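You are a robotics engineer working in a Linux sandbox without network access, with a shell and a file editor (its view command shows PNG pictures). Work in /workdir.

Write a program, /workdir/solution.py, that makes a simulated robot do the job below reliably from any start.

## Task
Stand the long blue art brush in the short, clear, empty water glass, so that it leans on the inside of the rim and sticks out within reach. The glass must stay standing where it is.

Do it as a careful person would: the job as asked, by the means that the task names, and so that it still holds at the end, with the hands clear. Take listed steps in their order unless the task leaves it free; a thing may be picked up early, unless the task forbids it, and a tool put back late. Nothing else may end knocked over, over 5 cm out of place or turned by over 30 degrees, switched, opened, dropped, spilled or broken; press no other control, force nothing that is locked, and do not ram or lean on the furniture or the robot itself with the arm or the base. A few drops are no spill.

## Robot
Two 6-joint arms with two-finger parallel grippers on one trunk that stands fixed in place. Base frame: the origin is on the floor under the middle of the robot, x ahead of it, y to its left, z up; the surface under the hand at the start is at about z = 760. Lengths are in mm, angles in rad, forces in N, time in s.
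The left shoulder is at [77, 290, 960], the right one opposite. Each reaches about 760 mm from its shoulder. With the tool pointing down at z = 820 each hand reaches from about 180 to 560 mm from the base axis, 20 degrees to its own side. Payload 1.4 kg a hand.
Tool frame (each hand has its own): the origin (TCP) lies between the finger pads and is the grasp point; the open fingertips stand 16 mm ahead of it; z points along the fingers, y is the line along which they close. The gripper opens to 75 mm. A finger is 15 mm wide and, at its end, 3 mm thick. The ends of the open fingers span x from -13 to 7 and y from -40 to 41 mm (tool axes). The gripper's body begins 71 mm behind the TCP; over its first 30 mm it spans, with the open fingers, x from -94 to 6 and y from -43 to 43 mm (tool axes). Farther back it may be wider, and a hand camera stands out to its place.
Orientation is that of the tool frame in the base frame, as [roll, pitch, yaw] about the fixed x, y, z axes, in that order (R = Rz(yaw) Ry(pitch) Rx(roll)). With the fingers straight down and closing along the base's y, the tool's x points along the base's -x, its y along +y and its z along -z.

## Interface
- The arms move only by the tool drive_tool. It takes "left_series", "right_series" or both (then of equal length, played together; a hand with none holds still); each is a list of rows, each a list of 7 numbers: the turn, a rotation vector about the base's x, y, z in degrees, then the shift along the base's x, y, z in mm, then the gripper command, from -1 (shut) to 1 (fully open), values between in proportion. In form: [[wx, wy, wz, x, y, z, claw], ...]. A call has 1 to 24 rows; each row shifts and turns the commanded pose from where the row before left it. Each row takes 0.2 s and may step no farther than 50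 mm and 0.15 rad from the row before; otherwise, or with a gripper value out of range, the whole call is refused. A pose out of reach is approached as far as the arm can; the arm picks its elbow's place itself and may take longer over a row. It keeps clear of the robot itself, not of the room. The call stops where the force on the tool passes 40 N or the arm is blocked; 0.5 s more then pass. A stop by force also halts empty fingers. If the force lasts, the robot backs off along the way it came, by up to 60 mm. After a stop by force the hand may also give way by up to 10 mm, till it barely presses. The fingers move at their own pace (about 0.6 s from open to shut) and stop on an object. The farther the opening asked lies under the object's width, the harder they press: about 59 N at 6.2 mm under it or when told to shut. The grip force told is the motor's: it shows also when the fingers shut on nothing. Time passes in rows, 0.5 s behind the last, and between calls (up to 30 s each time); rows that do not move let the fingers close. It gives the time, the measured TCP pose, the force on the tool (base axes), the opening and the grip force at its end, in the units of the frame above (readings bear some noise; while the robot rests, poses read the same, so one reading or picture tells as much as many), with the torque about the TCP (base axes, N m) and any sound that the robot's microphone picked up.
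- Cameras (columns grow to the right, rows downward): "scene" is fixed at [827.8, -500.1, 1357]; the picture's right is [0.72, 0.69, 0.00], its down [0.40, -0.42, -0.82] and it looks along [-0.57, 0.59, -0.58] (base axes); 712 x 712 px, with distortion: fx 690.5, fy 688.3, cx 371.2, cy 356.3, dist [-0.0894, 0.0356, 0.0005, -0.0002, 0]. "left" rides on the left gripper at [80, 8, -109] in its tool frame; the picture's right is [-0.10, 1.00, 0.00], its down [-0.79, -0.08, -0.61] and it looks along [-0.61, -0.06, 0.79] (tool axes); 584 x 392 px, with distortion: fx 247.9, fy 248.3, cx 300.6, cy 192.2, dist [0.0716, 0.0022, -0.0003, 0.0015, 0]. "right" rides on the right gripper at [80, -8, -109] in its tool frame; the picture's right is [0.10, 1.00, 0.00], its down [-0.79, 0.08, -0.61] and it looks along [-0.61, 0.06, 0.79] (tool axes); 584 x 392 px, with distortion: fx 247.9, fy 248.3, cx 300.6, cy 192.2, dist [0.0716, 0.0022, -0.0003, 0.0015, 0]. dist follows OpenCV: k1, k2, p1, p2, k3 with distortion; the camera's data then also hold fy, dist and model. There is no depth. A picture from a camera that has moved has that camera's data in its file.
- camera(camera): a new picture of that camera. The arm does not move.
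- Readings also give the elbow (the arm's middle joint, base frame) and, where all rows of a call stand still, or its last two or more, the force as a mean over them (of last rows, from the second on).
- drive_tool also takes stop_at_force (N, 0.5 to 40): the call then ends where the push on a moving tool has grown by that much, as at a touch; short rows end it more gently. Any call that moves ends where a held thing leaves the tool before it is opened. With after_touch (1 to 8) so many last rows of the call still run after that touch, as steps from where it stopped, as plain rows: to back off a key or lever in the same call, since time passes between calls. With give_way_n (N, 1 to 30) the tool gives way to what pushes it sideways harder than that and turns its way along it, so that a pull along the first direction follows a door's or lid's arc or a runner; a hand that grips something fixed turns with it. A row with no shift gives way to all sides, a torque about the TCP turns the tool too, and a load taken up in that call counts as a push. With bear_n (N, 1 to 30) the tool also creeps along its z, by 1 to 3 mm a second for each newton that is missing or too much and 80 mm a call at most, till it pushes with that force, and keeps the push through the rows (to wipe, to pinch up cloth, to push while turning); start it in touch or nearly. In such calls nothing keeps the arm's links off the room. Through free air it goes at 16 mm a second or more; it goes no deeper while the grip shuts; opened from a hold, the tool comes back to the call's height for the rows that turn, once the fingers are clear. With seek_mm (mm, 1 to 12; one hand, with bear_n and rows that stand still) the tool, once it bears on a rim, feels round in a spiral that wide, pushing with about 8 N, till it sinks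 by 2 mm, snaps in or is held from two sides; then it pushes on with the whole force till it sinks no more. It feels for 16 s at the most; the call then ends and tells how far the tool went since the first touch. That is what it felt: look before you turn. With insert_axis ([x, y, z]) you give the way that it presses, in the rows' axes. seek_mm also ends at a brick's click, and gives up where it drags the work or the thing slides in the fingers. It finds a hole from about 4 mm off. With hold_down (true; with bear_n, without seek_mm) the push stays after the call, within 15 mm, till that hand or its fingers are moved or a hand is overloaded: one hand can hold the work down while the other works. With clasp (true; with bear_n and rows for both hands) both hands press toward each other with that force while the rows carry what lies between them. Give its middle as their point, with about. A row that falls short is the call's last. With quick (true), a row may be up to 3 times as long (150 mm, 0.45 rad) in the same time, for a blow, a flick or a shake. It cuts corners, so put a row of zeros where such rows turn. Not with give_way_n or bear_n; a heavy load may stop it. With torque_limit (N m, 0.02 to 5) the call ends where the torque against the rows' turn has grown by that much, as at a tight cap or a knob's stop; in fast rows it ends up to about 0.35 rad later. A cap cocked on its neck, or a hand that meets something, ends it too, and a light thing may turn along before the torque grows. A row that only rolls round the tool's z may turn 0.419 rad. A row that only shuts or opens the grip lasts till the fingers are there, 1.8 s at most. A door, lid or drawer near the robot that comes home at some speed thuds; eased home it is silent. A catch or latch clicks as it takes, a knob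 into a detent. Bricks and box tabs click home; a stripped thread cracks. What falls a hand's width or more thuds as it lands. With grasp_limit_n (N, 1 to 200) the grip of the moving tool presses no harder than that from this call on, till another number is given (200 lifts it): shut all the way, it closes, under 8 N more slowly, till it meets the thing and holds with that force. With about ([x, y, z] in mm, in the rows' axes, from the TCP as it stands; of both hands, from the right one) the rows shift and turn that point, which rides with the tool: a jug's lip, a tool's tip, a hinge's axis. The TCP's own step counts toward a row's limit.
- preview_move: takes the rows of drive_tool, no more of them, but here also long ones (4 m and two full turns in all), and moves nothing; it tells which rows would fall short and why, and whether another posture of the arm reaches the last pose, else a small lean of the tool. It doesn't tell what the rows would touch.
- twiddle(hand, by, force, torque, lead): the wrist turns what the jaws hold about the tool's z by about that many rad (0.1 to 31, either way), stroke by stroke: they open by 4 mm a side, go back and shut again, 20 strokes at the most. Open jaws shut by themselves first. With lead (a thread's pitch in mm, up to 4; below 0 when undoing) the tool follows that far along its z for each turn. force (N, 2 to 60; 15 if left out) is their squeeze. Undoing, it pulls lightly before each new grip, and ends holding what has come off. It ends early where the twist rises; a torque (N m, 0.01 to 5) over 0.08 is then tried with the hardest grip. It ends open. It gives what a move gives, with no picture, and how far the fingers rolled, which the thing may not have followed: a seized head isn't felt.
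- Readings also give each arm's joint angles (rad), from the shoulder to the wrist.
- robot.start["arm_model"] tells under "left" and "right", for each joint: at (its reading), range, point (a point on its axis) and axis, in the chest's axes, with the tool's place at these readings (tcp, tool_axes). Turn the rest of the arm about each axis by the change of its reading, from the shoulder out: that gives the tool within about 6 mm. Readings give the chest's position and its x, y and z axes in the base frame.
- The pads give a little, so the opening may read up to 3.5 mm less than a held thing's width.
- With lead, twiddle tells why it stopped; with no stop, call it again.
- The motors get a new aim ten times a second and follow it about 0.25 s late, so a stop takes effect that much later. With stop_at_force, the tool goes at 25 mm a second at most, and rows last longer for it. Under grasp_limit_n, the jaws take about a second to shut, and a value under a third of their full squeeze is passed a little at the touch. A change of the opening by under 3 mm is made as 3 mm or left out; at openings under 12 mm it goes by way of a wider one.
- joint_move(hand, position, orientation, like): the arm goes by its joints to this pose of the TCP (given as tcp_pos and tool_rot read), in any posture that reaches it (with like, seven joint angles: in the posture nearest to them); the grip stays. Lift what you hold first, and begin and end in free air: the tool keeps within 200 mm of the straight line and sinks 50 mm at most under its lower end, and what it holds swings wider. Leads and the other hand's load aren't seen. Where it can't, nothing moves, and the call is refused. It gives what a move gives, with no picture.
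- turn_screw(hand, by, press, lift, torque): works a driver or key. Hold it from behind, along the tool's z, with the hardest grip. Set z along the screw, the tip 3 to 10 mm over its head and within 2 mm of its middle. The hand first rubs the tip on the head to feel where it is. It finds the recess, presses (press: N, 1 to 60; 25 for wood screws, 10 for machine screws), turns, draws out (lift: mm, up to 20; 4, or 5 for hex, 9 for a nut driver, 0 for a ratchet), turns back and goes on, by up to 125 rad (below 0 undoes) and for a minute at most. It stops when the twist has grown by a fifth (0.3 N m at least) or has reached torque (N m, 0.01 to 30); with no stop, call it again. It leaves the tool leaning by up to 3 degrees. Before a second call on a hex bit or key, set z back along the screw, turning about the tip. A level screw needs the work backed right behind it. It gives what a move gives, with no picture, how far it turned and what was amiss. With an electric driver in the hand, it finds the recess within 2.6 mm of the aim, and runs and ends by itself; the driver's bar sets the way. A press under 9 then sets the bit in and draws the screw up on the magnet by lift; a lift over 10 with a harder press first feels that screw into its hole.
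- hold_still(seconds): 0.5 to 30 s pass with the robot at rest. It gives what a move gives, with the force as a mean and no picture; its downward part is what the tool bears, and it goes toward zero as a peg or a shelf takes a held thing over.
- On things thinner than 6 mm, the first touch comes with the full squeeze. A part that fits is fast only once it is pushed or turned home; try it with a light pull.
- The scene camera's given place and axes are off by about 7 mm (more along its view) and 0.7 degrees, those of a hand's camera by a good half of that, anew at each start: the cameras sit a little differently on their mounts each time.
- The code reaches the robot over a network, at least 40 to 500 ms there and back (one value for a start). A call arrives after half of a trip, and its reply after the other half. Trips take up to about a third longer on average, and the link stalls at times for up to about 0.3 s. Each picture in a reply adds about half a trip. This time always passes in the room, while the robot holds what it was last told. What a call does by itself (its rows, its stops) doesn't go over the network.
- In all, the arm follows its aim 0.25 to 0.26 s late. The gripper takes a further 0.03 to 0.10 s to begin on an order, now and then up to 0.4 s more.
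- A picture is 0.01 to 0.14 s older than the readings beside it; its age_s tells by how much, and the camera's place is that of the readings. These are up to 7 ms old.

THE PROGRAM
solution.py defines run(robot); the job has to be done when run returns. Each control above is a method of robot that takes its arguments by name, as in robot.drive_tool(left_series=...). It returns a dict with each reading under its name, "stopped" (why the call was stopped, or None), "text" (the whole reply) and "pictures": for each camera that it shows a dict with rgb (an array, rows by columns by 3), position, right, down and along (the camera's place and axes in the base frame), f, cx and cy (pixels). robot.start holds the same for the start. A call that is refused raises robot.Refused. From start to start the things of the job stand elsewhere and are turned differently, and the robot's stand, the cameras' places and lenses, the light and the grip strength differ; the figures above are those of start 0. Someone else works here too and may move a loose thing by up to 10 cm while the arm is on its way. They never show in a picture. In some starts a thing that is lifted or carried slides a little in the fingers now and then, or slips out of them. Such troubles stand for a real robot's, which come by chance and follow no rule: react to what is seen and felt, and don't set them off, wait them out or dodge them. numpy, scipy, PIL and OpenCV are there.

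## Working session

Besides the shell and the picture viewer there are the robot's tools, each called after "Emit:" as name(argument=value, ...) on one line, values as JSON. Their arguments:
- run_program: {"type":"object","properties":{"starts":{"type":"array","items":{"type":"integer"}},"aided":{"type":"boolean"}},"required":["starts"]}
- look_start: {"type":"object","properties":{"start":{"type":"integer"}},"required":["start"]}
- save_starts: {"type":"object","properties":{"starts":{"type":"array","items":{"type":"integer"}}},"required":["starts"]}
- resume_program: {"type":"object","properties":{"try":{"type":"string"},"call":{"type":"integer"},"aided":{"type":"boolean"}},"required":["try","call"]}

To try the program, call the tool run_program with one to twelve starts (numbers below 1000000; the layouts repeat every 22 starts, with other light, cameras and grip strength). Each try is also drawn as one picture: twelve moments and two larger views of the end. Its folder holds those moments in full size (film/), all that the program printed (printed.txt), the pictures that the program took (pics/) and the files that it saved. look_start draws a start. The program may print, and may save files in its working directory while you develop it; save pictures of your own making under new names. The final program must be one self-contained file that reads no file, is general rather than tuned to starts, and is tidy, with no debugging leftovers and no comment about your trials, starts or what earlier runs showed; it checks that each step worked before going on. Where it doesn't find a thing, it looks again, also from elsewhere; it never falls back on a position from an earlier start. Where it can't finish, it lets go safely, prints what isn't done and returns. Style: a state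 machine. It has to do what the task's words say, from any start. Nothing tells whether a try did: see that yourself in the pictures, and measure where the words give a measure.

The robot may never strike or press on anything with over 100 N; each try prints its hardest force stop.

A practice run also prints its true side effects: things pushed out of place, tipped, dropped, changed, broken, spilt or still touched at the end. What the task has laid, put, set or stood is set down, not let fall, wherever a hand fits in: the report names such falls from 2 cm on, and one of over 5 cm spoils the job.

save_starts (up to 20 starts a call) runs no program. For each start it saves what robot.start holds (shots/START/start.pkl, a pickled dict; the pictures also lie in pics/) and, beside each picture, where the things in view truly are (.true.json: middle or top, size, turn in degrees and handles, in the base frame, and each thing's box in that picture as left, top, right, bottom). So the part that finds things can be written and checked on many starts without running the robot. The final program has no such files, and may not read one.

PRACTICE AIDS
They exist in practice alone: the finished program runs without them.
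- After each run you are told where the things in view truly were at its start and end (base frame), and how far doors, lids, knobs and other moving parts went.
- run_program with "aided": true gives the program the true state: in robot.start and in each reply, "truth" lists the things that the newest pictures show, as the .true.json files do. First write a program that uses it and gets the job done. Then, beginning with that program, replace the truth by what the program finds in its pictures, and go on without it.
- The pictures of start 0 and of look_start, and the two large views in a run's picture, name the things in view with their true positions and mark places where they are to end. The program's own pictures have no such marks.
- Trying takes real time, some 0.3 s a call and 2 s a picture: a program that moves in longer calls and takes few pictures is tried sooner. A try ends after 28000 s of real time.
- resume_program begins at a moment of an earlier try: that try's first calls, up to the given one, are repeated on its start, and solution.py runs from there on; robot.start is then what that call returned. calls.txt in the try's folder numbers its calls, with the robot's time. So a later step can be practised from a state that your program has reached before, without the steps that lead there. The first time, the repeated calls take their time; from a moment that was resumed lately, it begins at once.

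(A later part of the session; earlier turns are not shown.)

View /workdir/runs/010_start64/film.png

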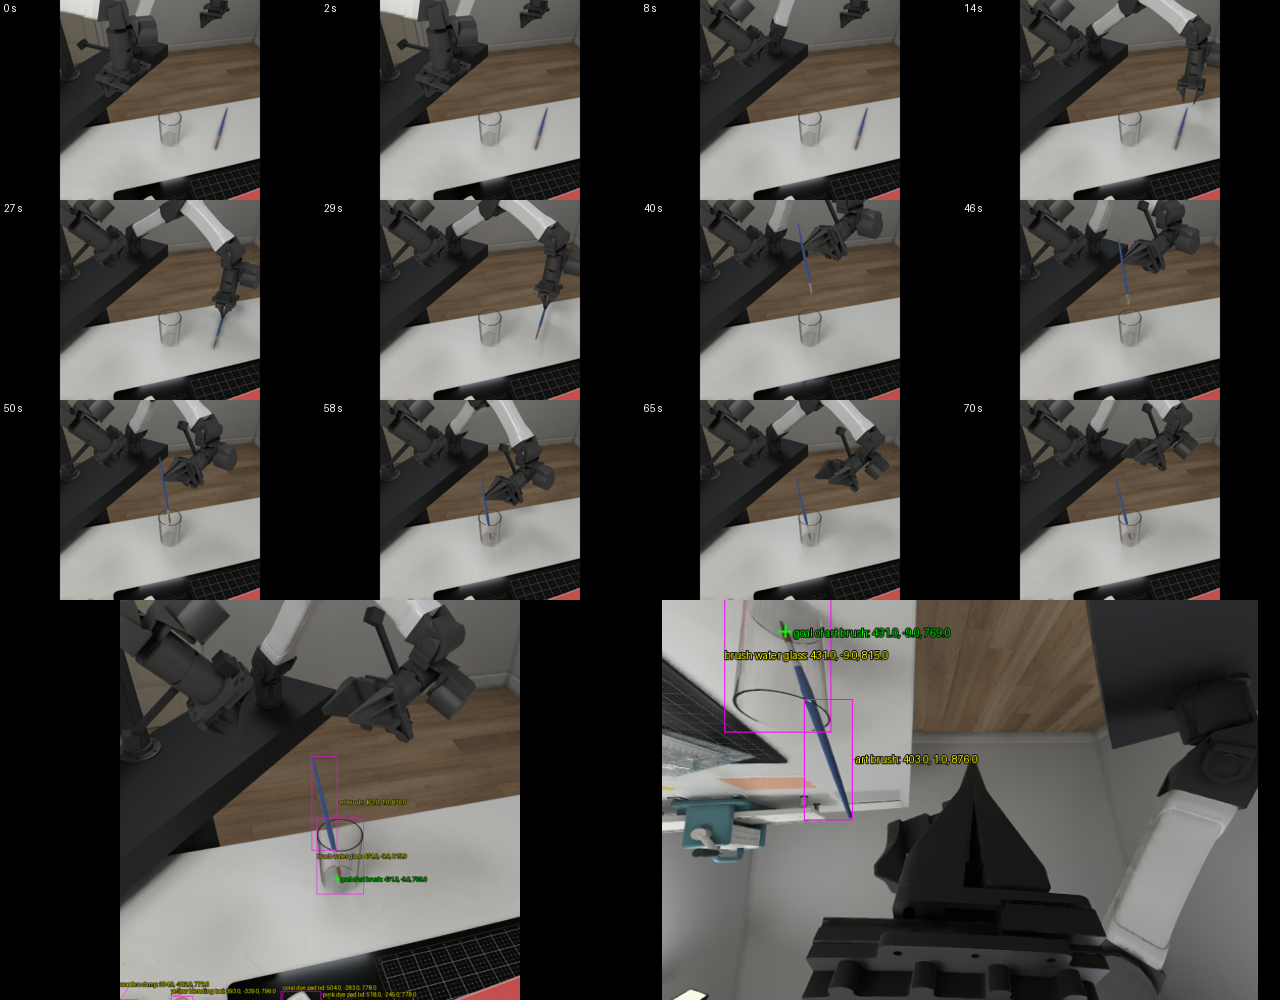

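```bash
cd /workdir && cut -c1-260 runs/010_start53/debug.txt | grep -v "TRUE\|seen" | head -120; python3 dev/margins.py 010
```

```text
survey
     keys ['stopped', 'text', 'taken', 'truth', 'pictures']
     FIT mis 0.5 mid [625.1 101.3 764.5] d [-2.1  1.8 -0. ] dang 0.1 glass [434.5 -52.6] corr [(array([0.1, 0. , 0. ]), array([ 0.1, -0.1,  1.7]))]
plan
     PLAN left Grasp(bristles_down=False, reach=166.0, camera_down=False, pitch=20, roll=-18)
     keys ['stopped', 'text', 'taken', 'truth', 'pictures']
post_lookout
   #3 right rows 13 t 6.5 p [ 525.1 -202.8 1025. ] lag [-2.2 -0.2  1.1] tw 0.007 st 51 F [-8.0, -0.2, -4.3] w 0.0  
approach
   #6 left rows 17 t 12.9 p [622.5 154.9 841.1] lag [-1.7 -0.1  5.7] tw 0.007 st 24 F [-8.5, 1.8, 0.2] w 34.0  
  the brush is not where it was
survey
     FIT mis 0.5 mid [568.6 133.4 764.7] d [-1.8  1.   0.2] dang 0.3 glass [435.3 -53.1] corr [(array([ 0.1,  0.1, -0. ]), array([-0. , -0. ,  0.2]))]
plan
     PLAN left Grasp(bristles_down=False, reach=156.0, camera_down=False, pitch=20, roll=-4)
post_lookout
   #11 right rows 2 t 18.4 p [ 525.6 -203.  1025.3] lag [-2.6  0.1  1.4] tw 0.007 st 50 F [-5.9, -0.2, -2.0] w 0.0  
approach
   #14 left rows 9 t 23.4 p [564.7 174.4 843.7] lag [ 2.5 -2.   7.4] tw 0.023 st 34 F [-4.6, 0.9, 0.9] w 34.0  
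     FIT mis 1.0 mid [569.3 134.2 764.1] d [ 0.7  0.9 -0.6] dang 0.1 glass [435.3 -53.1] corr [(array([-2.9, -0.5,  2. ]), array([ 0.1, -0.7,  2.6])), (array([ 0. ,  0. , -0.1]), array([-0.1,  0.6,  0.6]))]
descend
   #17 left rows 5 t 26.9 p [559.2 191.9 798.3] lag [ 1.2 -0.5  6.7] tw 0.014 st 44 F [-6.3, -0.2, 1.2] w 34.0  
     FIT mis 0.9 mid [565.5 142.9 764.1] d [ 0.3 -4.3  5.1] dang 2.8 glass [435.3 -53.1] corr [(array([-1.8, -0.3,  0.2]), array([-0.2,  2.7,  0.7]))]
   #19 left rows 2 t 28.7 p [562.1 190.4 792.1] lag [ 3.3 -0.1  8.4] tw 0.016 st 46 F [5.6, -0.4, 1.3] w 34.0  
   #20 left rows 6 t 30.7 p [561.  190.3 778. ] lag [ 4.3  0.2 14.9] tw 0.018 st 50 F [9.2, -0.9, 4.6] w 34.0  
   #21 left rows 3 t 32.2 p [560.7 190.  777.4] lag [ 4.  -0.1 19.3] tw 0.018 st 51 F [3.8, -0.3, 7.7] w 34.3  
   #22 left rows 2 t 33.4 p [560.7 190.1 778.2] lag [ 4.  -0.   9.8] tw 0.018 st 49 F [6.7, -1.7, 2.2] w 34.0  
     FIT mis 0.8 mid [564.7 144.  764.2] d [ 0.2 -2.8  2.9] dang 1.9 glass [435.3 -53.1] corr [(array([-1.7, -0.2,  0.1]), array([-0.2,  2.7, -0.3]))]
pinch
   #24 left rows 6 t 36.3 p [557.5 189.7 777. ] lag [ 0.8 -0.4  8.6] tw 0.008 st 49 F [-3.7, -0.2, 2.1] w 7.1  
   #25 left rows 7 t 39.0 p [556.6 190.2 827.4] lag [ -4.1   0.1 -10.8] tw 0.027 st 37 F [0.4, -0.3, 1.0] w 0.0 stopped in row 7 (left hand): the held thing left the tool; the commanded pose is now the measured one 
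  a move was halted (stopped in row 7 (left hand): the held thing left the tool; the commanded pose is now the measured one)
recover
   #26 left rows 3 t 40.6 p [556.5 190.1 827.5] lag [-0.1 -0.1  0.1] tw 0.000 st 37 F [-0.7, -0.1, -0.4] w 34.0  
  the brush is not in the fingers
step_back
survey
     FIT mis 0.6 mid [558.2 137.1 764.6] d [-2.4  2.4  0.1] dang 0.1 glass [434.7 -52.8] corr [(array([0.1, 0. , 0. ]), array([ 0. , -0.1,  1.5]))]
plan
     PLAN left Grasp(bristles_down=False, reach=156.0, camera_down=False, pitch=30, roll=0)
post_lookout
approach
   #31 left rows 8 t 47.8 p [555.5 179.4 846.1] lag [ 4.6 -0.6  9.9] tw 0.028 st 46 F [1.7, -0.3, 2.2] w 34.0  
     FIT mis 1.0 mid [560.5 136.1 764.2] d [ 2.2 -1.  -0.4] dang 0.4 glass [434.7 -52.8] corr [(array([-3. , -0.5,  1.9]), array([ 0.1, -0.7,  2.4])), (array([-0. ,  0. , -0.1]), array([-0.3,  0.8,  0.1]))]
descend
   #34 left rows 6 t 51.4 p [547.3 192.3 793.9] lag [ 2.2 -0.8  6.2] tw 0.015 st 53 F [-9.6, -0.2, 0.6] w 34.0  
     FIT mis 0.9 mid [555.7 145.9 764.1] d [ 0.3 -3.6  6.6] dang 3.0 glass [434.7 -52.8] corr [(array([-1.9, -0.3,  0.1]), array([-0.2,  2.2, -0.2]))]
   #36 left rows 2 t 53.1 p [550.5 193.3 791.6] lag [ 3.4 -0.8  7.3] tw 0.018 st 54 F [-0.1, -0.2, 0.7] w 34.0  
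   #37 left rows 6 t 55.1 p [549.6 193.7 776. ] lag [ 3.7 -0.3 11.8] tw 0.018 st 57 F [-0.2, 0.3, 3.9] w 34.0  
   #38 left rows 3 t 56.6 p [549.7 193.7 775.8] lag [ 3.8 -0.3 16.6] tw 0.018 st 57 F [-0.3, -0.3, 4.3] w 34.0  
   #39 left rows 2 t 58.0 p [549.8 193.8 776.5] lag [ 3.9 -0.2  9.7] tw 0.018 st 56 F [-3.2, 0.2, 1.0] w 34.0  
     FIT mis 0.7 mid [554.9 147.7 764.3] d [ 0.3 -2.4  3. ] dang 1.9 glass [434.7 -52.8] corr [(array([-1.8, -0.2,  0. ]), array([-0.3,  2.3, -1.6]))]
pinch
   #41 left rows 6 t 61.1 p [551.4 193.6 776.1] lag [ 5.5 -0.4  9.3] tw 0.023 st 56 F [0.8, -1.0, 3.0] w 7.1  
   #42 left rows 7 t 63.4 p [546.7 194.1 826.8] lag [-3.1  0.3 -9.7] tw 0.025 st 44 F [-1.5, 0.2, -2.7] w 6.5  
carry
   #44 left rows 24 t 70.6 p [ 466.5   65.  1122.3] lag [58.7 89.4 38.7] tw 1.136 st 63 F [1.9, -0.4, 0.6] w 6.5  
   #45 left rows 14 t 74.2 p [ 409.3  -22.  1088.1] lag [1.5 2.4 4.5] tw 0.021 st 63 F [5.5, 0.5, 3.1] w 6.5  
aim
     FIT mis 0.8 mid [ 410.6  -55.4 1042.2] d [ -4.1 -17.7  -3.9] dang 13.5 glass [431.4 -46.4] corr [(array([ 0.2,  0.1, -0.2]), array([-2.9,  3.2,  1.5])), (array([-2.1,  2.4, -1.7]), array([ 3. , -2.5, -2.8]))]
       depth/astray/tip/rim [-66.4  45.3 -13.6 -16.6] pinch in tool [ 5.3 -1.7 19.8] axis [ 69.9  -1.4 -71.5] lean 19.8 az 111
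     FIT mis 0.8 mid [ 410.2  -55.1 1042.7] d [ -4.6 -17.3  -3.4] dang 13.5 glass [431.  -46.3] corr [(array([ 0.2,  0.1, -0.2]), array([-3.2,  3.3,  1.7])), (array([-2. ,  2.4, -1.5]), array([ 3.4, -2.6, -3.4]))]
       depth/astray/tip/rim [-67.   45.2 -13.5 -16.5] pinch in tool [ 5.8 -1.2 19.3] axis [ 69.9  -1.3 -71.5] lean 19.9 az 111
replan
post_lookout
   #49 right rows 2 t 78.4 p [ 523.6 -197.9 1020.5] lag [-0.3 -1.7 -3.4] tw 0.014 st 53 F [8.6, 0.7, 3.3] w 0.0  
carry
   #53 left rows 10 t 84.0 p [ 400.5  -15.2 1099.6] lag [-0.3  1.3  6.4] tw 0.017 st 50 F [-4.3, 2.0, -1.2] w 6.5  
aim
     FIT mis 0.8 mid [ 408.   -38.3 1048.5] d [ 0.2 -1.5  0.2] dang 0.3 glass [430.9 -45.9] corr [(array([ 0.2,  0.1, -0.2]), array([-3.4,  3.5,  1.5])), (array([-2.2,  2.4, -1.9]), array([ 3.3, -3.2, -3.1]))]
       depth/astray/tip/rim [-69.4   3.5  28.2  25.2] pinch in tool [ 6.9 -1.9 20.4] axis [ 70.1  -0.9 -71.3] lean 14.2 az 160
     FIT mis 0.8 mid [ 407.7  -38.2 1049.7] d [-0.  -1.4  1.4] dang 0.3 glass [430.8 -45.9] corr [(array([ 0.2,  0.1, -0.2]), array([-3.4,  3.5,  1.6])), (array([-2.2,  2.4, -1.9]), array([ 3.3, -3.2, -3.4]))]
       depth/astray/tip/rim [-70.6   3.2  28.5  25.5] pinch in tool [ 7.7 -1.9 19.4] axis [ 70.1  -1.  -71.3] lean 14.1 az 160
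   #56 left rows 5 t 87.3 p [ 402.4  -15.1 1056.4] lag [1.3 0.7 1. ] tw 0.002 st 69 F [3.6, -1.6, 2.7] w 6.5  
insert
   #57 left rows 2 t 88.6 p [ 403.3  -15.  1052.2] lag [1.5 1.7 0.8] tw 0.004 st 70 F [-3.0, 0.5, 0.3] w 6.5  
     FIT mis 0.8 mid [ 408.1  -38.  1002.8] d [-0.8 -0.8  1.1] dang 0.2 glass [431.  -45.7] corr [(array([-2.2,  2.4, -1.9]), array([ 3.4, -3.1, -3.1])), (array([ 0.2,  0.1, -0.2]), array([-3.3,  3.6,  1.5]))]
       depth/astray/tip/rim [-22.7   1.1  30.6  27.6] pinch in tool [ 9.2 -1.8 19.3] axis [ 70.   -1.2 -71.4] lean 11.8 az 161
   #60 left rows 8 t 92.4 p [ 405.9  -17.2 1005.2] lag [0.2 0.6 6.5] tw 0.009 st 94 F [-2.1, 0.6, 0.8] w 6.5  
   #61 left rows 2 t 93.7 p [406.3 -16.5 998.8] lag [ 0.5 -0.6  6.2] tw 0.006 st 97 F [-0.3, -0.3, 1.8] w 6.5  
     FIT mis 0.8 mid [411.8 -39.6 949.6] d [0.5 0.1 0.1] dang 0.1 glass [430.9 -45.7] corr [(array([-2.2,  2.4, -1.9]), array([ 3.3, -3.1, -3.2])), (array([ 0.2,  0.1, -0.2]), array([-3.4,  3.6,  1.5]))]
       depth/astray/tip/rim [30.3  0.9 26.2 26. ] pinch in tool [ 9.1 -2.2 19.2] axis [ 70.1  -1.1 -71.3] lean 12.3 az 161
   #64 left rows 7 t 97.3 p [410.3 -16.9 951.4] lag [ 0.5 -0.1  6.4] tw 0.010 st 112 F [-2.0, 0.0, 0.6] w 6.5  
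     FIT mis 0.8 mid [416.4 -40.1 902.1] d [ 0.4 -0.1 -0.1] dang 0.3 glass [430.7 -45.8] corr [(array([-2.2,  2.4, -1.7]), array([ 3.2, -2.8, -3.3])), (array([ 0.2,  0.1, -0.2]), array([-3.5,  3.6,  1.5]))]
       depth/astray/tip/rim [77.8  0.9 19.2 20.2] pinch in tool [ 8.9 -2.7 19.3] axis [ 70.   -1.5 -71.4] lean 12.3 az 161
   #67 left rows 4 t 100.3 p [411.9 -18.2 930.9] lag [ 0.9 -0.2  6.1] tw 0.009 st 118 F [-0.4, 0.5, 0.6] w 6.5  
     FIT mis 0.8 mid [418.3 -40.9 881. ] d [ 0.4  0.4 -0.6] dang 0.1 glass [430.7 -45.9] corr [(array([-2.2,  2.4, -1.7]), array([ 3.2, -3. , -3.6])), (array([ 0.2,  0.1, -0.2]), array([-3.6,  3.5,  1.5]))]
       depth/astray/tip/rim [98.9  0.8 16.1 17.8] pinch in tool [ 8.1 -2.9 19.3] axis [ 70.   -1.6 -71.4] lean 12.2 az 161
release
   #70 left rows 2 t 102.9 p [411.8 -18.2 930.9] lag [ 0.8 -0.2  4. ] tw 0.008 st 117 F [-3.1, 1.0, 0.2] w 6.5  
   #71 left rows 10 t 106.0 p [410.6 -17.9 929.9] lag [-0.4  0.1  3. ] tw 0.004 st 117 F [-2.2, 0.7, 1.2] w 60.2  
   #72 left rows 10 t 108.8 p [417.9  38.9 981.3] lag [-0.6  0.1 -9.4] tw 0.028 st 95 F [-0.7, -0.8, -2.1] w 60.2  
   #73 left rows 7 t 111.1 p [ 409.2   94.9 1051.8] lag [ 0.8 -0.9 -7.9] tw 0.028 st 69 F [-0.6, -0.5, -2.0] w 60.2  
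verify
     FIT mis 1.4 mid [407.9 -39.6 867.8] d [-22.8   6.3 -13.7] dang 27.7 glass [432.6 -46.3] corr [(array([ 0.2,  0. , -0.2]), array([-2.1,  3.2,  1.5])), (array([-2.3,  2.4, -2.4]), array([ 3.6, -3.5, -3.3]))]
       depth/astray/tip/rim [101.8   2.   -0.2   2. ] pinch in tool [ -9.7   3.4 194.9] axis [ 68.   28.4 -67.6] lean 27.7 az 163
     FIT mis 1.4 mid [408.  -39.6 867.7] d [-22.7   6.3 -13.8] dang 27.7 glass [432.6 -46.3] corr [(array([ 0.2,  0. , -0.2]), array([-2.1,  3.2,  1.5])), (array([-2.3,  2.5, -2.4]), array([ 3.5, -3.5, -3.3]))]
       depth/astray/tip/rim [101.9   2.1  -0.3   2. ] pinch in tool [ -9.7   3.3 195. ] axis [ 68.   28.4 -67.6] lean 27.7 az 163
finish
Done: the brush stands in the glass and leans on the rim.
  10 ['rHb156/30/12'] w 7.8 slide 2.7 pin [24.0, 9.1, 4.0] lat 1.7 dz 2.4 room 17.0 foot 768.0 lag 4.1 cov ['0.64', '0.92'] mis 1.3 []
  53 ['lHb166/20/-18', 'lHb156/20/-4', 'lHb156/30/0'] w 7.1 slide 1.6 pin [7.7, -1.9, 19.4] lat 2.0 dz -1.0 room 16.1 foot 772.0 lag 6.1 cov ['0.86', '0.78'] mis 1.4 ['the brush is not where it was', 'a move was halted (stopped in row 7 (lef', 'the brush is not in the fingers']
  55 ['lBb166/20/0'] w 4.6 slide 2.9 pin [1.5, -6.9, 7.3] lat 1.9 dz 0.2 room 15.8 foot 773.0 lag 6.5 cov ['0.89', '1.0'] mis 1.5 []
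  56 ['lHa156/0/20'] w 6.6 slide 1.5 pin [24.6, 18.8, 15.1] lat 1.6 dz -1.0 room 15.3 foot 771.0 lag 5.6 cov ['0.84', '1.0'] mis 1.3 []
  60 ['lHb156/30/-10'] w 7.7 slide 1.4 pin [3.9, -15.7, 5.7] lat 1.4 dz -1.6 room 17.3 foot 772.0 lag 4.0 cov ['0.88', '0.55'] mis 2.0 []
  64 ['lBb166/20/-2'] w 4.6 slide 4.5 pin [6.2, 2.9, 12.1] lat 1.7 dz -0.5 room 16.1 foot 772.0 lag 3.8 cov ['0.78', '0.98'] mis 1.4 []
```

Emit:
run_program(starts=[110,111,112,113,114,115,116,117,118,119], aided=true)

```text
start 110: the program ran to its end; ended at 57 s after 44 calls; force stops 0; side effects: none; picture: runs/011_start110/film.png
truly, at the start (base frame, mm): art brush middle [565.0, 149.0, 765.0], turned -13.0 degrees; water jar top [344.0, -185.0, 769.0], turned 97.0 degrees; brush water glass middle [344.0, -185.0, 815.0], turned 97.0 degrees; pink dye pad lid middle [447.0, -315.0, 778.0], turned -111.0 degrees; yellow blending tool middle [322.0, -400.0, 796.0], turned -135.0 degrees; pink dye ink pad middle [447.0, -315.0, 773.0], turned -111.0 degrees; coral dye pad lid middle [433.0, -354.0, 778.0], turned -111.0 degrees; coral dye ink pad middle [433.0, -354.0, 773.0], turned -111.0 degrees; pink blending tool middle [371.0, -449.0, 796.0], turned -135.0 degrees; wooden stamp middle [233.0, -453.0, 772.0], turned -127.0 degrees; orange card flap middle [573.0, -255.0, 768.0], turned to -0.0 degrees (shut 0.0, open 178.0); yellow pigment pad lid middle [531.0, -416.0, 815.0], turned -164.0 degrees; wooden stamp middle [290.0, -488.0, 772.0], turned -141.0 degrees; yellow pigment ink pad middle [531.0, -416.0, 809.0], turned -164.0 degrees; red pigment pad lid middle [533.0, -414.0, 797.0], turned -159.0 degrees; red pigment ink pad middle [533.0, -414.0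, 791.0], turned -159.0 degrees
truly, at the end (base frame, mm): art brush middle [322.0, -170.0, 868.0], turned -32.0 degrees; water jar top [344.0, -185.0, 769.0], turned 97.0 degrees; brush water glass middle [344.0, -185.0, 815.0], turned 97.0 degrees; yellow pigment pad lid middle [531.0, -416.0, 815.0], turned -164.0 degrees; pink dye pad lid middle [447.0, -315.0, 778.0], turned -111.0 degrees; yellow pigment ink pad middle [531.0, -416.0, 809.0], turned -164.0 degrees; pink dye ink pad middle [447.0, -315.0, 773.0], turned -111.0 degrees; coral dye pad lid middle [433.0, -354.0, 778.0], turned -111.0 degrees; orange card flap middle [573.0, -255.0, 768.0], turned to -0.0 degrees (shut 0.0, open 178.0); orange greeting card middle [593.0, -293.0, 767.0], turned -156.0 degrees; green pigment ink pad middle [534.0, -411.0, 773.0], turned -157.0 degrees; pale pink greeting card front middle [665.0, -320.0, 771.0], turned to -0.0 degrees (shut 0.0, open 178.0); pale pink greeting card middle [665.0, -320.0, 770.0], turned -149.0 degrees; glass craft mat middle [666.0, -246.0, 763.0], turned -135.0 degrees; dragonfly greeting card front middle [704.0, -210.0, 771.0], turned to -0.0 degrees (shut 0.0, open 178.0); dragonfly greeting card middle [704.0, -210.0, 769.0], turned -130.0 degrees
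truly, parts that move: orange card flap turns from 0 (shut) to 178 (open) degrees: -0 at the start, -0 to -0 on the way, -0 at the end; pale pink greeting card front turns from 0 (shut) to 178 (open) degrees: -0 at the start, -0 to -0 on the way, -0 at the end; dragonfly greeting card front turns from 0 (shut) to 178 (open) degrees: -0 at the start, -0 to -0 on the way, -0 at the end; leaf folder flap turns from 0 (shut) to 178 (open) degrees: -0 at the start, -0 to -0 on the way, -0 at the end
survey
plan
post_lookout
approach
descend
pinch
carry
aim
insert
release
verify
finish
Done: the brush stands in the glass and leans on the rim.

start 111: the program ran to its end; ended at 81 s after 50 calls; force stops 0; side effects: none; picture: runs/011_start111/film.png
truly, at the start (base frame, mm): art brush middle [493.0, 49.0, 765.0], turned 127.0 degrees; brush water glass middle [409.0, -7.0, 815.0], turned -176.0 degrees; pink dye pad lid middle [483.0, -280.0, 778.0], turned -111.0 degrees; pink dye ink pad middle [483.0, -280.0, 773.0], turned -111.0 degrees; yellow blending tool middle [357.0, -364.0, 796.0], turned -135.0 degrees; coral dye pad lid middle [468.0, -318.0, 778.0], turned -111.0 degrees; coral dye ink pad middle [468.0, -318.0, 773.0], turned -111.0 degrees; orange card flap middle [608.0, -219.0, 768.0], turned to -0.0 degrees (shut 0.0, open 178.0); pink blending tool middle [407.0, -414.0, 796.0], turned -135.0 degrees; orange greeting card middle [629.0, -258.0, 767.0], turned -156.0 degrees; yellow pigment pad lid middle [567.0, -380.0, 815.0], turned -164.0 degrees; yellow pigment ink pad middle [567.0, -380.0, 809.0], turned -164.0 degrees; red pigment pad lid middle [569.0, -379.0, 797.0], turned -159.0 degrees; red pigment ink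 pad middle [569.0, -379.0, 791.0], turned -159.0 degrees; green pigment pad lid middle [569.0, -375.0, 779.0], turned -157.0 degrees; green pigment ink pad middle [569.0, -375.0, 773.0], turned -157.0 degrees
truly, at the end (base frame, mm): art brush middle [395.0, 17.0, 869.0], turned 137.0 degrees; water jar top [409.0, -7.0, 769.0], turned -176.0 degrees; brush water glass middle [409.0, -7.0, 815.0], turned -176.0 degrees; pink dye pad lid middle [483.0, -280.0, 778.0], turned -111.0 degrees; pink dye ink pad middle [483.0, -280.0, 773.0], turned -111.0 degrees; orange card flap middle [608.0, -219.0, 768.0], turned to -0.0 degrees (shut 0.0, open 178.0); coral dye pad lid middle [468.0, -318.0, 778.0], turned -111.0 degrees; orange greeting card middle [629.0, -258.0, 767.0], turned -156.0 degrees; glass craft mat middle [702.0, -210.0, 763.0], turned -135.0 degrees; yellow blending tool middle [357.0, -364.0, 796.0], turned -135.0 degrees; dragonfly greeting card front middle [739.0, -175.0, 771.0], turned to -0.0 degrees (shut 0.0, open 178.0); dragonfly greeting card middle [739.0, -175.0, 769.0], turned -130.0 degrees; pale pink greeting card front middle [700.0, -284.0, 771.0], turned to -0.0 degrees (shut 0.0, open 178.0); wooden stamp middle [325.0, -453.0, 772.0], turned -141.0 degrees; flower folder flap middle [844.0, -60.0, 774.0], turned to -0.0 degrees (shut 0.0, open 178.0); flower embossing folder middle [844.0, -60.0, 772.0], turned -113.0 degrees
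truly, parts that move: orange card flap turns from 0 (shut) to 178 (open) degrees: -0 at the start, -0 to -0 on the way, -0 at the end; dragonfly greeting card front turns from 0 (shut) to 178 (open) degrees: -0 at the start, -0 to -0 on the way, -0 at the end; pale pink greeting card front turns from 0 (shut) to 178 (open) degrees: -0 at the start, -0 to -0 on the way, -0 at the end; leaf folder flap turns from 0 (shut) to 178 (open) degrees: -0 at the start, -0 to -0 on the way, -0 at the end; flower folder flap turns from 0 (shut) to 178 (open) degrees: -0 at the start, -0 to -0 on the way, -0 at the end
survey
plan
post_lookout
approach
descend
  the brush is not under the hand
step_back
survey
plan
post_lookout
approach
descend
pinch
carry
aim
insert
release
verify
finish
Done: the brush stands in the glass and leans on the rim.

start 112: the program ran to its end; ended at 77 s after 54 calls; force stops 0; side effects: none; picture: runs/011_start112/film.png
truly, at the start (base frame, mm): art brush middle [540.0, 71.0, 765.0], turned -132.0 degrees; water jar top [440.0, -148.0, 769.0], turned -110.0 degrees; brush water glass middle [440.0, -148.0, 815.0], turned -110.0 degrees; yellow blending tool middle [392.0, -400.0, 796.0], turned -135.0 degrees; pink dye pad lid middle [518.0, -315.0, 778.0], turned -111.0 degrees; pink dye ink pad middle [518.0, -315.0, 773.0], turned -111.0 degrees; coral dye pad lid middle [503.0, -354.0, 778.0], turned -111.0 degrees; coral dye ink pad middle [503.0, -354.0, 773.0], turned -111.0 degrees; wooden stamp middle [304.0, -453.0, 772.0], turned -127.0 degrees; pink blending tool middle [442.0, -449.0, 796.0], turned -135.0 degrees; wooden stamp middle [361.0, -488.0, 772.0], turned -141.0 degrees; orange card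 flap middle [643.0, -255.0, 768.0], turned to -0.0 degrees (shut 0.0, open 178.0); yellow pigment pad lid middle [602.0, -416.0, 815.0], turned -164.0 degrees; yellow pigment ink pad middle [602.0, -416.0, 809.0], turned -164.0 degrees; white blending tool middle [494.0, -496.0, 796.0], turned -135.0 degrees; red pigment pad lid middle [604.0, -414.0, 797.0], turned -159.0 degrees
truly, at the end (base frame, mm): art brush middle [417.0, -133.0, 868.0], turned 150.0 degrees; water jar top [440.0, -148.0, 769.0], turned -110.0 degrees; brush water glass middle [440.0, -148.0, 815.0], turned -110.0 degrees; pink dye pad lid middle [518.0, -315.0, 778.0], turned -111.0 degrees; coral dye pad lid middle [503.0, -354.0, 778.0], turned -111.0 degrees; pink dye ink pad middle [518.0, -315.0, 773.0], turned -111.0 degrees; coral dye ink pad middle [503.0, -354.0, 773.0], turned -111.0 degrees; orange card flap middle [643.0, -255.0, 768.0], turned to -0.0 degrees (shut 0.0, open 178.0); orange greeting card middle [664.0, -293.0, 767.0], turned -156.0 degrees; pale pink greeting card front middle [736.0, -320.0, 771.0], turned to -0.0 degrees (shut 0.0, open 178.0); pale pink greeting card middle [735.0, -320.0, 770.0], turned -149.0 degrees; glass craft mat middle [737.0, -246.0, 763.0], turned -135.0 degrees; dragonfly greeting card front middle [775.0, -210.0, 771.0], turned to -0.0 degrees (shut 0.0, open 178.0); dragonfly greeting card middle [775.0, -210.0, 769.0], turned -130.0 degrees
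truly, parts that move: orange card flap turns from 0 (shut) to 178 (open) degrees: -0 at the start, -0 to -0 on the way, -0 at the end; dragonfly greeting card front turns from 0 (shut) to 178 (open) degrees: -0 at the start, -0 to -0 on the way, -0 at the end; leaf folder flap turns from 0 (shut) to 178 (open) degrees: -0 at the start, -0 to -0 on the way, -0 at the end; flower folder flap turns from 0 (shut) to 178 (open) degrees: -0 at the start, -0 to -0 on the way, -0 at the end; pale pink greeting card front turns from 0 (shut) to 178 (open) degrees: -0 at the start, -0 to -0 on the way, -0 at the end
survey
plan
post_lookout
approach
descend
  the brush is not under the hand
step_back
survey
plan
post_lookout
approach
descend
pinch
carry
aim
insert
release
verify
finish
Done: the brush stands in the glass and leans on the rim.

start 113: the program ran to its end; ended at 61 s after 42 calls; force stops 0; side effects: none; picture: runs/011_start113/film.png
truly, at the start (base frame, mm): art brush middle [627.0, 128.0, 765.0], turned -142.0 degrees; water jar top [455.0, 6.0, 769.0], turned 116.0 degrees; brush water glass middle [455.0, 6.0, 815.0], turned 116.0 degrees; pink dye pad lid middle [483.0, -280.0, 778.0], turned -111.0 degrees; yellow blending tool middle [357.0, -364.0, 796.0], turned -135.0 degrees; pink dye ink pad middle [483.0, -280.0, 773.0], turned -111.0 degrees; coral dye pad lid middle [468.0, -318.0, 778.0], turned -111.0 degrees; coral dye ink pad middle [468.0, -318.0, 773.0], turned -111.0 degrees; pink blending tool middle [407.0, -414.0, 796.0], turned -135.0 degrees; wooden stamp middle [269.0, -417.0, 772.0], turned -127.0 degrees; orange card flap middle [608.0, -219.0, 768.0], turned to -0.0 degrees (shut 0.0, open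 178.0); wooden stamp middle [325.0, -452.0, 772.0], turned -141.0 degrees; yellow pigment pad lid middle [567.0, -380.0, 815.0], turned -164.0 degrees; yellow pigment ink pad middle [567.0, -380.0, 809.0], turned -164.0 degrees; orange greeting card middle [629.0, -258.0, 767.0], turned -156.0 degrees; red pigment pad lid middle [569.0, -379.0, 797.0], turned -159.0 degrees
truly, at the end (base frame, mm): art brush middle [437.0, 28.0, 868.0], turned 133.0 degrees; water jar top [455.0, 6.0, 769.0], turned 116.0 degrees; brush water glass middle [455.0, 6.0, 815.0], turned 116.0 degrees; pink dye pad lid middle [483.0, -280.0, 778.0], turned -111.0 degrees; pink dye ink pad middle [483.0, -280.0, 773.0], turned -111.0 degrees; orange card flap middle [608.0, -219.0, 768.0], turned to -0.0 degrees (shut 0.0, open 178.0); glass craft mat middle [702.0, -210.0, 763.0], turned -135.0 degrees; pale pink greeting card front middle [700.0, -284.0, 771.0], turned to -0.0 degrees (shut 0.0, open 178.0); dragonfly greeting card front middle [739.0, -175.0, 771.0], turned to -0.0 degrees (shut 0.0, open 178.0); dragonfly greeting card middle [739.0, -175.0, 769.0], turned -130.0 degrees
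truly, parts that move: orange card flap turns from 0 (shut) to 178 (open) degrees: -0 at the start, -0 to -0 on the way, -0 at the end; pale pink greeting card front turns from 0 (shut) to 178 (open) degrees: -0 at the start, -0 to -0 on the way, -0 at the end; leaf folder flap turns from 0 (shut) to 178 (open) degrees: -0 at the start, -0 to -0 on the way, -0 at the end; flower folder flap turns from 0 (shut) to 178 (open) degrees: -0 at the start, -0 to -0 on the way, -0 at the end; dragonfly greeting card front turns from 0 (shut) to 178 (open) degrees: -0 at the start, -0 to -0 on the way, -0 at the end
survey
plan
post_lookout
approach
descend
pinch
carry
aim
insert
release
verify
finish
Done: the brush stands in the glass and leans on the rim.

start 114: the program ran to its end; ended at 77 s after 52 calls; force stops 0; side effects: none; picture: runs/011_start114/film.png
truly, at the start (base frame, mm): art brush middle [623.0, 62.0, 765.0], turned 161.0 degrees; water jar top [536.0, -97.0, 769.0], turned 60.0 degrees; brush water glass middle [536.0, -97.0, 815.0], turned 60.0 degrees; yellow blending tool middle [393.0, -399.0, 796.0], turned -135.0 degrees; pink dye pad lid middle [518.0, -315.0, 778.0], turned -111.0 degrees; pink dye ink pad middle [518.0, -315.0, 773.0], turned -111.0 degrees; coral dye pad lid middle [504.0, -353.0, 778.0], turned -111.0 degrees; coral dye ink pad middle [504.0, -353.0, 773.0], turned -111.0 degrees; wooden stamp middle [304.0, -452.0, 772.0], turned -127.0 degrees; pink blending tool middle [442.0, -449.0, 796.0], turned -135.0 degrees; wooden stamp middle [361.0, -488.0, 772.0], turned -141.0 degrees; orange card flap middle [643.0, -255.0, 768.0], turned to -0.0 degrees (shut 0.0, open 178.0); yellow pigment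 pad lid middle [602.0, -415.0, 815.0], turned -164.0 degrees
truly, at the end (base frame, mm): art brush middle [517.0, -77.0, 868.0], turned 143.0 degrees; water jar top [536.0, -97.0, 769.0], turned 60.0 degrees; brush water glass middle [536.0, -97.0, 815.0], turned 60.0 degrees; yellow pigment pad lid middle [602.0, -415.0, 815.0], turned -164.0 degrees; coral dye pad lid middle [504.0, -353.0, 778.0], turned -111.0 degrees; yellow pigment ink pad middle [602.0, -415.0, 809.0], turned -164.0 degrees; yellow blending tool middle [393.0, -399.0, 796.0], turned -135.0 degrees; pink dye pad lid middle [518.0, -315.0, 778.0], turned -111.0 degrees; coral dye ink pad middle [504.0, -353.0, 773.0], turned -111.0 degrees; red pigment pad lid middle [604.0, -414.0, 797.0], turned -159.0 degrees; pink dye ink pad middle [518.0, -315.0, 773.0], turned -111.0 degrees; red pigment ink pad middle [604.0, -414.0, 791.0], turned -159.0 degrees; green pigment pad lid middle [605.0, -411.0, 779.0], turned -157.0 degrees; green pigment ink pad middle [605.0, -411.0, 773.0], turned -157.0 degrees; pink mousse lid middle [671.0, -470.0, 799.0], turned -133.0 degrees; orange card flap middle [643.0, -255.0, 768.0], turned to -0.0 degrees (shut 0.0, open 178.0)
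truly, parts that move: orange card flap turns from 0 (shut) to 178 (open) degrees: -0 at the start, -0 to -0 on the way, -0 at the end; leaf folder flap turns from 0 (shut) to 178 (open) degrees: -0 at the start, -0 to -0 on the way, -0 at the end; flower folder flap turns from 0 (shut) to 178 (open) degrees: -0 at the start, -0 to -0 on the way, -0 at the end; peach card blank front turns from 0 (shut) to 178 (open) degrees: 2.4 at the start, 2.4 to 2.4 on the way, 2.4 at the end; dragonfly greeting card front turns from 0 (shut) to 178 (open) degrees: -0 at the start, -0 to -0 on the way, -0 at the end
survey
plan
post_lookout
approach
  the brush is not where it was
survey
plan
post_lookout
approach
descend
pinch
carry
aim
insert
release
verify
finish
Done: the brush stands in the glass and leans on the rim.

start 115: the program ran to its end; ended at 60 s after 41 calls; force stops 0; side effects: none; picture: runs/011_start115/film.png
truly, at the start (base frame, mm): art brush middle [483.0, 84.0, 765.0], turned -101.0 degrees; water jar top [355.0, -116.0, 769.0], turned 17.0 degrees; brush water glass middle [355.0, -116.0, 815.0], turned 17.0 degrees; pink dye pad lid middle [483.0, -351.0, 778.0], turned -111.0 degrees; yellow blending tool middle [357.0, -435.0, 796.0], turned -135.0 degrees; pink dye ink pad middle [483.0, -351.0, 773.0], turned -111.0 degrees; coral dye pad lid middle [468.0, -389.0, 778.0], turned -111.0 degrees; coral dye ink pad middle [468.0, -389.0, 773.0], turned -111.0 degrees
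truly, at the end (base frame, mm): art brush middle [331.0, -127.0, 869.0], turned -152.0 degrees; water jar top [355.0, -116.0, 769.0], turned 17.0 degrees; brush water glass middle [355.0, -116.0, 815.0], turned 17.0 degrees; pink dye pad lid middle [483.0, -351.0, 778.0], turned -111.0 degrees; pink dye ink pad middle [483.0, -351.0, 773.0], turned -111.0 degrees; orange card flap middle [608.0, -290.0, 768.0], turned to -0.0 degrees (shut 0.0, open 178.0); orange greeting card middle [629.0, -328.0, 767.0], turned -156.0 degrees; green pigment ink pad middle [569.0, -446.0, 773.0], turned -157.0 degrees; glass craft mat middle [702.0, -281.0, 763.0], turned -135.0 degrees; pale pink greeting card front middle [700.0, -355.0, 771.0], turned to -0.0 degrees (shut 0.0, open 178.0); pale pink greeting card middle [700.0, -355.0, 770.0], turned -149.0 degrees; dragonfly greeting card front middle [739.0, -246.0, 771.0], turned to -0.0 degrees (shut 0.0, open 178.0); dragonfly greeting card middle [739.0, -246.0, 769.0], turned -130.0 degrees
truly, parts that move: orange card flap turns from 0 (shut) to 178 (open) degrees: -0 at the start, -0 to -0 on the way, -0 at the end; pale pink greeting card front turns from 0 (shut) to 178 (open) degrees: -0 at the start, -0 to -0 on the way, -0 at the end; leaf folder flap turns from 0 (shut) to 178 (open) degrees: -0 at the start, -0 to -0 on the way, -0 at the end; dragonfly greeting card front turns from 0 (shut) to 178 (open) degrees: -0 at the start, -0 to -0 on the way, -0 at the end; flower folder flap turns from 0 (shut) to 178 (open) degrees: -0 at the start, -0 to -0 on the way, -0 at the end
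survey
plan
post_lookout
approach
descend
pinch
carry
aim
insert
release
verify
finish
Done: the brush stands in the glass and leans on the rim.

start 116: the program ran to its end; ended at 108 s after 66 calls; force stops 0; side effects: none; picture: runs/011_start116/film.png
truly, at the start (base frame, mm): art brush middle [482.0, 1.0, 765.0], turned -4.0 degrees; brush water glass middle [397.0, -212.0, 815.0], turned -32.0 degrees; yellow blending tool middle [357.0, -435.0, 796.0], turned -135.0 degrees; pink dye pad lid middle [483.0, -351.0, 778.0], turned -111.0 degrees; coral dye pad lid middle [468.0, -389.0, 778.0], turned -111.0 degrees; pink dye ink pad middle [483.0, -351.0, 773.0], turned -111.0 degrees; coral dye ink pad middle [468.0, -389.0, 773.0], turned -111.0 degrees; wooden stamp middle [269.0, -488.0, 772.0], turned -127.0 degrees; pink blending tool middle [407.0, -484.0, 796.0], turned -135.0 degrees; wooden stamp middle [325.0, -523.0, 772.0], turned -141.0 degrees; white blending tool middle [458.0, -532.0, 796.0], turned -135.0 degrees; yellow pigment pad lid middle [567.0, -451.0, 815.0], turned -164.0 degrees; yellow pigment ink pad middle [567.0, -451.0, 809.0], turned -164.0 degrees; red pigment pad lid middle [569.0, -450.0, 797.0], turned -159.0 degrees; orange card flap middle [608.0, -290.0, 768.0], turned to -0.0 degrees (shut 0.0, open 178.0); red pigment ink pad middle [569.0, -450.0, 791.0], turned -159.0 degrees
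truly, at the end (base frame, mm): art brush middle [422.0, -203.0, 869.0], turned 19.0 degrees; water jar top [397.0, -212.0, 769.0], turned -32.0 degrees; yellow blending tool middle [357.0, -435.0, 796.0], turned -135.0 degrees; brush water glass middle [397.0, -212.0, 815.0], turned -32.0 degrees; wooden stamp middle [269.0, -488.0, 772.0], turned -127.0 degrees; pink blending tool middle [407.0, -484.0, 796.0], turned -135.0 degrees; coral dye pad lid middle [468.0, -389.0, 778.0], turned -111.0 degrees; wooden stamp middle [325.0, -523.0, 772.0], turned -141.0 degrees; pink dye pad lid middle [483.0, -351.0, 778.0], turned -111.0 degrees; coral dye ink pad middle [468.0, -389.0, 773.0], turned -111.0 degrees; pink dye ink pad middle [483.0, -351.0, 773.0], turned -111.0 degrees; white blending tool middle [458.0, -532.0, 796.0], turned -135.0 degrees; yellow pigment pad lid middle [567.0, -451.0, 815.0], turned -164.0 degrees; yellow pigment ink pad middle [567.0, -451.0, 809.0], turned -164.0 degrees; red pigment pad lid middle [569.0, -450.0, 797.0], turned -159.0 degrees; red pigment ink pad middle [569.0, -450.0, 791.0], turned -159.0 degrees
truly, parts that move: orange card flap turns from 0 (shut) to 178 (open) degrees: -0 at the start, -0 to -0 on the way, -0 at the end; dragonfly greeting card front turns from 0 (shut) to 178 (open) degrees: -0 at the start, -0 to -0 on the way, -0 at the end; leaf folder flap turns from 0 (shut) to 178 (open) degrees: -0 at the start, -0 to -0 on the way, -0 at the end; pale pink greeting card front turns from 0 (shut) to 178 (open) degrees: -0 at the start, -0 to -0 on the way, -0 at the end; flower folder flap turns from 0 (shut) to 178 (open) degrees: -0 at the start, -0 to -0 on the way, -0 at the end
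survey
plan
post_lookout
approach
descend
  the brush is not under the hand
step_back
survey
plan
post_lookout
approach
descend
pinch
carry
aim
insert
release
verify
  the brush was not seen standing in the glass
survey
  the brush was not found on the table
give_up
Not done: the brush is not known to stand in the glass; the brush was not found on the table.

start 117: the program ran to its end; ended at 57 s after 40 calls; force stops 0; side effects: none; picture: runs/011_start117/film.png
truly, at the start (base frame, mm): art brush middle [421.0, 107.0, 765.0], turned 51.0 degrees; water jar top [371.0, -42.0, 769.0], turned 37.0 degrees; brush water glass middle [371.0, -42.0, 815.0], turned 37.0 degrees; pink dye pad lid middle [412.0, -280.0, 778.0], turned -111.0 degrees; pink dye ink pad middle [412.0, -280.0, 773.0], turned -111.0 degrees; coral dye pad lid middle [397.0, -318.0, 778.0], turned -111.0 degrees; coral dye ink pad middle [397.0, -318.0, 773.0], turned -111.0 degrees; orange card flap middle [537.0, -219.0, 768.0], turned to -0.0 degrees (shut 0.0, open 178.0); yellow blending tool middle [286.0, -364.0, 796.0], turned -135.0 degrees; orange greeting card middle [558.0, -258.0, 767.0], turned -156.0 degrees; pink blending tool middle [336.0, -414.0, 796.0], turned -135.0 degrees; yellow pigment pad lid middle [496.0, -380.0, 815.0], turned -164.0 degrees; yellow pigment ink pad middle [496.0, -380.0, 809.0], turned -164.0 degrees; red pigment pad lid middle [498.0, -379.0, 797.0], turned -159.0 degrees; red pigment ink pad middle [498.0, -379.0, 791.0], turned -159.0 degrees; green pigment pad lid middle [499.0, -375.0, 779.0], turned -157.0 degrees
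truly, at the end (base frame, mm): art brush middle [348.0, -54.0, 869.0], turned -145.0 degrees; water jar top [371.0, -42.0, 769.0], turned 37.0 degrees; orange card flap middle [537.0, -219.0, 768.0], turned to -0.0 degrees (shut 0.0, open 178.0); brush water glass middle [371.0, -42.0, 815.0], turned 37.0 degrees; pink dye pad lid middle [412.0, -280.0, 778.0], turned -111.0 degrees; pink dye ink pad middle [412.0, -280.0, 773.0], turned -111.0 degrees; glass craft mat middle [631.0, -210.0, 763.0], turned -135.0 degrees; dragonfly greeting card front middle [669.0, -175.0, 771.0], turned to -0.0 degrees (shut 0.0, open 178.0); dragonfly greeting card middle [669.0, -175.0, 769.0], turned -130.0 degrees; flower folder flap middle [773.0, -60.0, 774.0], turned to -0.0 degrees (shut 0.0, open 178.0); flower embossing folder middle [773.0, -60.0, 772.0], turned -113.0 degrees; leaf folder flap middle [775.0, -12.0, 769.0], turned to -0.0 degrees (shut 0.0, open 178.0); leaf embossing folder middle [775.0, -12.0, 767.0], turned -104.0 degrees; flower folder sleeve middle [803.0, -72.0, 773.0], turned -113.0 degrees; leaf folder sleeve middle [806.0, -20.0, 768.0], turned -104.0 degrees
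truly, parts that move: orange card flap turns from 0 (shut) to 178 (open) degrees: -0 at the start, -0 to -0 on the way, -0 at the end; dragonfly greeting card front turns from 0 (shut) to 178 (open) degrees: -0 at the start, -0 to -0 on the way, -0 at the end; pale pink greeting card front turns from 0 (shut) to 178 (open) degrees: -0 at the start, -0 to -0 on the way, -0 at the end; flower folder flap turns from 0 (shut) to 178 (open) degrees: -0 at the start, -0 to -0 on the way, -0 at the end; leaf folder flap turns from 0 (shut) to 178 (open) degrees: -0 at the start, -0 to -0 on the way, -0 at the end; peach card blank front turns from 0 (shut) to 178 (open) degrees: 2.4 at the start, 2.4 to 2.4 on the way, 2.4 at the end
survey
plan
post_lookout
approach
descend
pinch
carry
aim
insert
release
verify
finish
Done: the brush stands in the glass and leans on the rim.

start 118: the program ran to its end; ended at 51 s after 40 calls; force stops 0; side effects: none; picture: runs/011_start118/film.png
truly, at the start (base frame, mm): art brush middle [540.0, 49.0, 765.0], turned -22.0 degrees; water jar top [419.0, -47.0, 769.0], turned -75.0 degrees; brush water glass middle [419.0, -47.0, 815.0], turned -75.0 degrees; pink dye pad lid middle [483.0, -280.0, 778.0], turned -111.0 degrees; yellow blending tool middle [357.0, -364.0, 796.0], turned -135.0 degrees; pink dye ink pad middle [483.0, -280.0, 773.0], turned -111.0 degrees; coral dye pad lid middle [468.0, -318.0, 778.0], turned -111.0 degrees; coral dye ink pad middle [468.0, -318.0, 773.0], turned -111.0 degrees; pink blending tool middle [407.0, -414.0, 796.0], turned -135.0 degrees; wooden stamp middle [269.0, -417.0, 772.0], turned -127.0 degrees; orange card flap middle [608.0, -219.0, 768.0],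 turned to -0.0 degrees (shut 0.0, open 178.0); yellow pigment pad lid middle [567.0, -380.0, 815.0], turned -164.0 degrees; wooden stamp middle [325.0, -453.0, 772.0], turned -141.0 degrees; yellow pigment ink pad middle [567.0, -380.0, 809.0], turned -164.0 degrees; red pigment pad lid middle [569.0, -379.0, 797.0], turned -159.0 degrees; red pigment ink pad middle [569.0, -379.0, 791.0], turned -159.0 degrees
truly, at the end (base frame, mm): art brush middle [393.0, -39.0, 868.0], turned -19.0 degrees; water jar top [419.0, -47.0, 769.0], turned -75.0 degrees; brush water glass middle [419.0, -47.0, 815.0], turned -75.0 degrees; pink dye pad lid middle [483.0, -280.0, 778.0], turned -111.0 degrees; pink dye ink pad middle [483.0, -280.0, 773.0], turned -111.0 degrees; orange card flap middle [608.0, -219.0, 768.0], turned to -0.0 degrees (shut 0.0, open 178.0); coral dye pad lid middle [468.0, -318.0, 778.0], turned -111.0 degrees; yellow pigment pad lid middle [567.0, -380.0, 815.0], turned -164.0 degrees; coral dye ink pad middle [468.0, -318.0, 773.0], turned -111.0 degrees; orange greeting card middle [629.0, -258.0, 767.0], turned -156.0 degrees; yellow pigment ink pad middle [567.0, -380.0, 809.0], turned -164.0 degrees; red pigment pad lid middle [569.0, -379.0, 797.0], turned -159.0 degrees; red pigment ink pad middle [569.0, -379.0, 791.0], turned -159.0 degrees; green pigment pad lid middle [569.0, -375.0, 779.0], turned -157.0 degrees; green pigment ink pad middle [569.0, -375.0, 773.0], turned -157.0 degrees; glass craft mat middle [702.0, -210.0, 763.0], turned -135.0 degrees
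truly, parts that move: orange card flap turns from 0 (shut) to 178 (open) degrees: -0 at the start, -0 to -0 on the way, -0 at the end
survey
plan
post_lookout
approach
descend
pinch
carry
aim
insert
release
verify
finish
Done: the brush stands in the glass and leans on the rim.

start 119: the program ran to its end; ended at 71 s after 44 calls; force stops 0; side effects: none; picture: runs/011_start119/film.png
truly, at the start (base frame, mm): art brush middle [622.0, 113.0, 765.0], turned 86.0 degrees; water jar top [429.0, -40.0, 769.0], turned -139.0 degrees; brush water glass middle [429.0, -40.0, 815.0], turned -139.0 degrees; pink dye pad lid middle [447.0, -315.0, 778.0], turned -111.0 degrees; pink dye ink pad middle [447.0, -315.0, 773.0], turned -111.0 degrees; yellow blending tool middle [322.0, -399.0, 796.0], turned -135.0 degrees; coral dye pad lid middle [433.0, -353.0, 778.0], turned -111.0 degrees; coral dye ink pad middle [433.0, -353.0, 773.0], turned -111.0 degrees; orange card flap middle [573.0, -255.0, 768.0], turned to -0.0 degrees (shut 0.0, open 178.0); pink blending tool middle [371.0, -449.0, 796.0], turned -135.0 degrees; wooden stamp middle [233.0, -453.0, 772.0], turned -127.0 degrees; orange greeting card middle [593.0, -293.0, 767.0], turned -156.0 degrees
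truly, at the end (base frame, mm): art brush middle [411.0, -19.0, 869.0], turned 147.0 degrees; water jar top [429.0, -40.0, 769.0], turned -139.0 degrees; brush water glass middle [429.0, -40.0, 815.0], turned -139.0 degrees; yellow blending tool middle [322.0, -399.0, 796.0], turned -135.0 degrees; pink dye pad lid middle [447.0, -315.0, 778.0], turned -111.0 degrees; pink dye ink pad middle [447.0, -315.0, 773.0], turned -111.0 degrees; coral dye pad lid middle [433.0, -353.0, 778.0], turned -111.0 degrees; coral dye ink pad middle [433.0, -353.0, 773.0], turned -111.0 degrees
truly, parts that move: orange card flap turns from 0 (shut) to 178 (open) degrees: -0 at the start, -0 to -0 on the way, -0 at the end; leaf folder flap turns from 0 (shut) to 178 (open) degrees: -0 at the start, -0 to -0 on the way, -0 at the end; flower folder flap turns from 0 (shut) to 178 (open) degrees: -0 at the start, -0 to -0 on the way, -0 at the end; peach card blank front turns from 0 (shut) to 178 (open) degrees: 2.4 at the start, 2.4 to 2.4 on the way, 2.4 at the end; dragonfly greeting card front turns from 0 (shut) to 178 (open) degrees: -0 at the start, -0 to -0 on the way, -0 at the end; pale pink greeting card front turns from 0 (shut) to 178 (open) degrees: -0 at the start, -0 to -0 on the way, -0 at the end
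survey
plan
post_lookout
approach
descend
pinch
carry
aim
insert
release
verify
finish
Done: the brush stands in the glass and leans on the rim.
```

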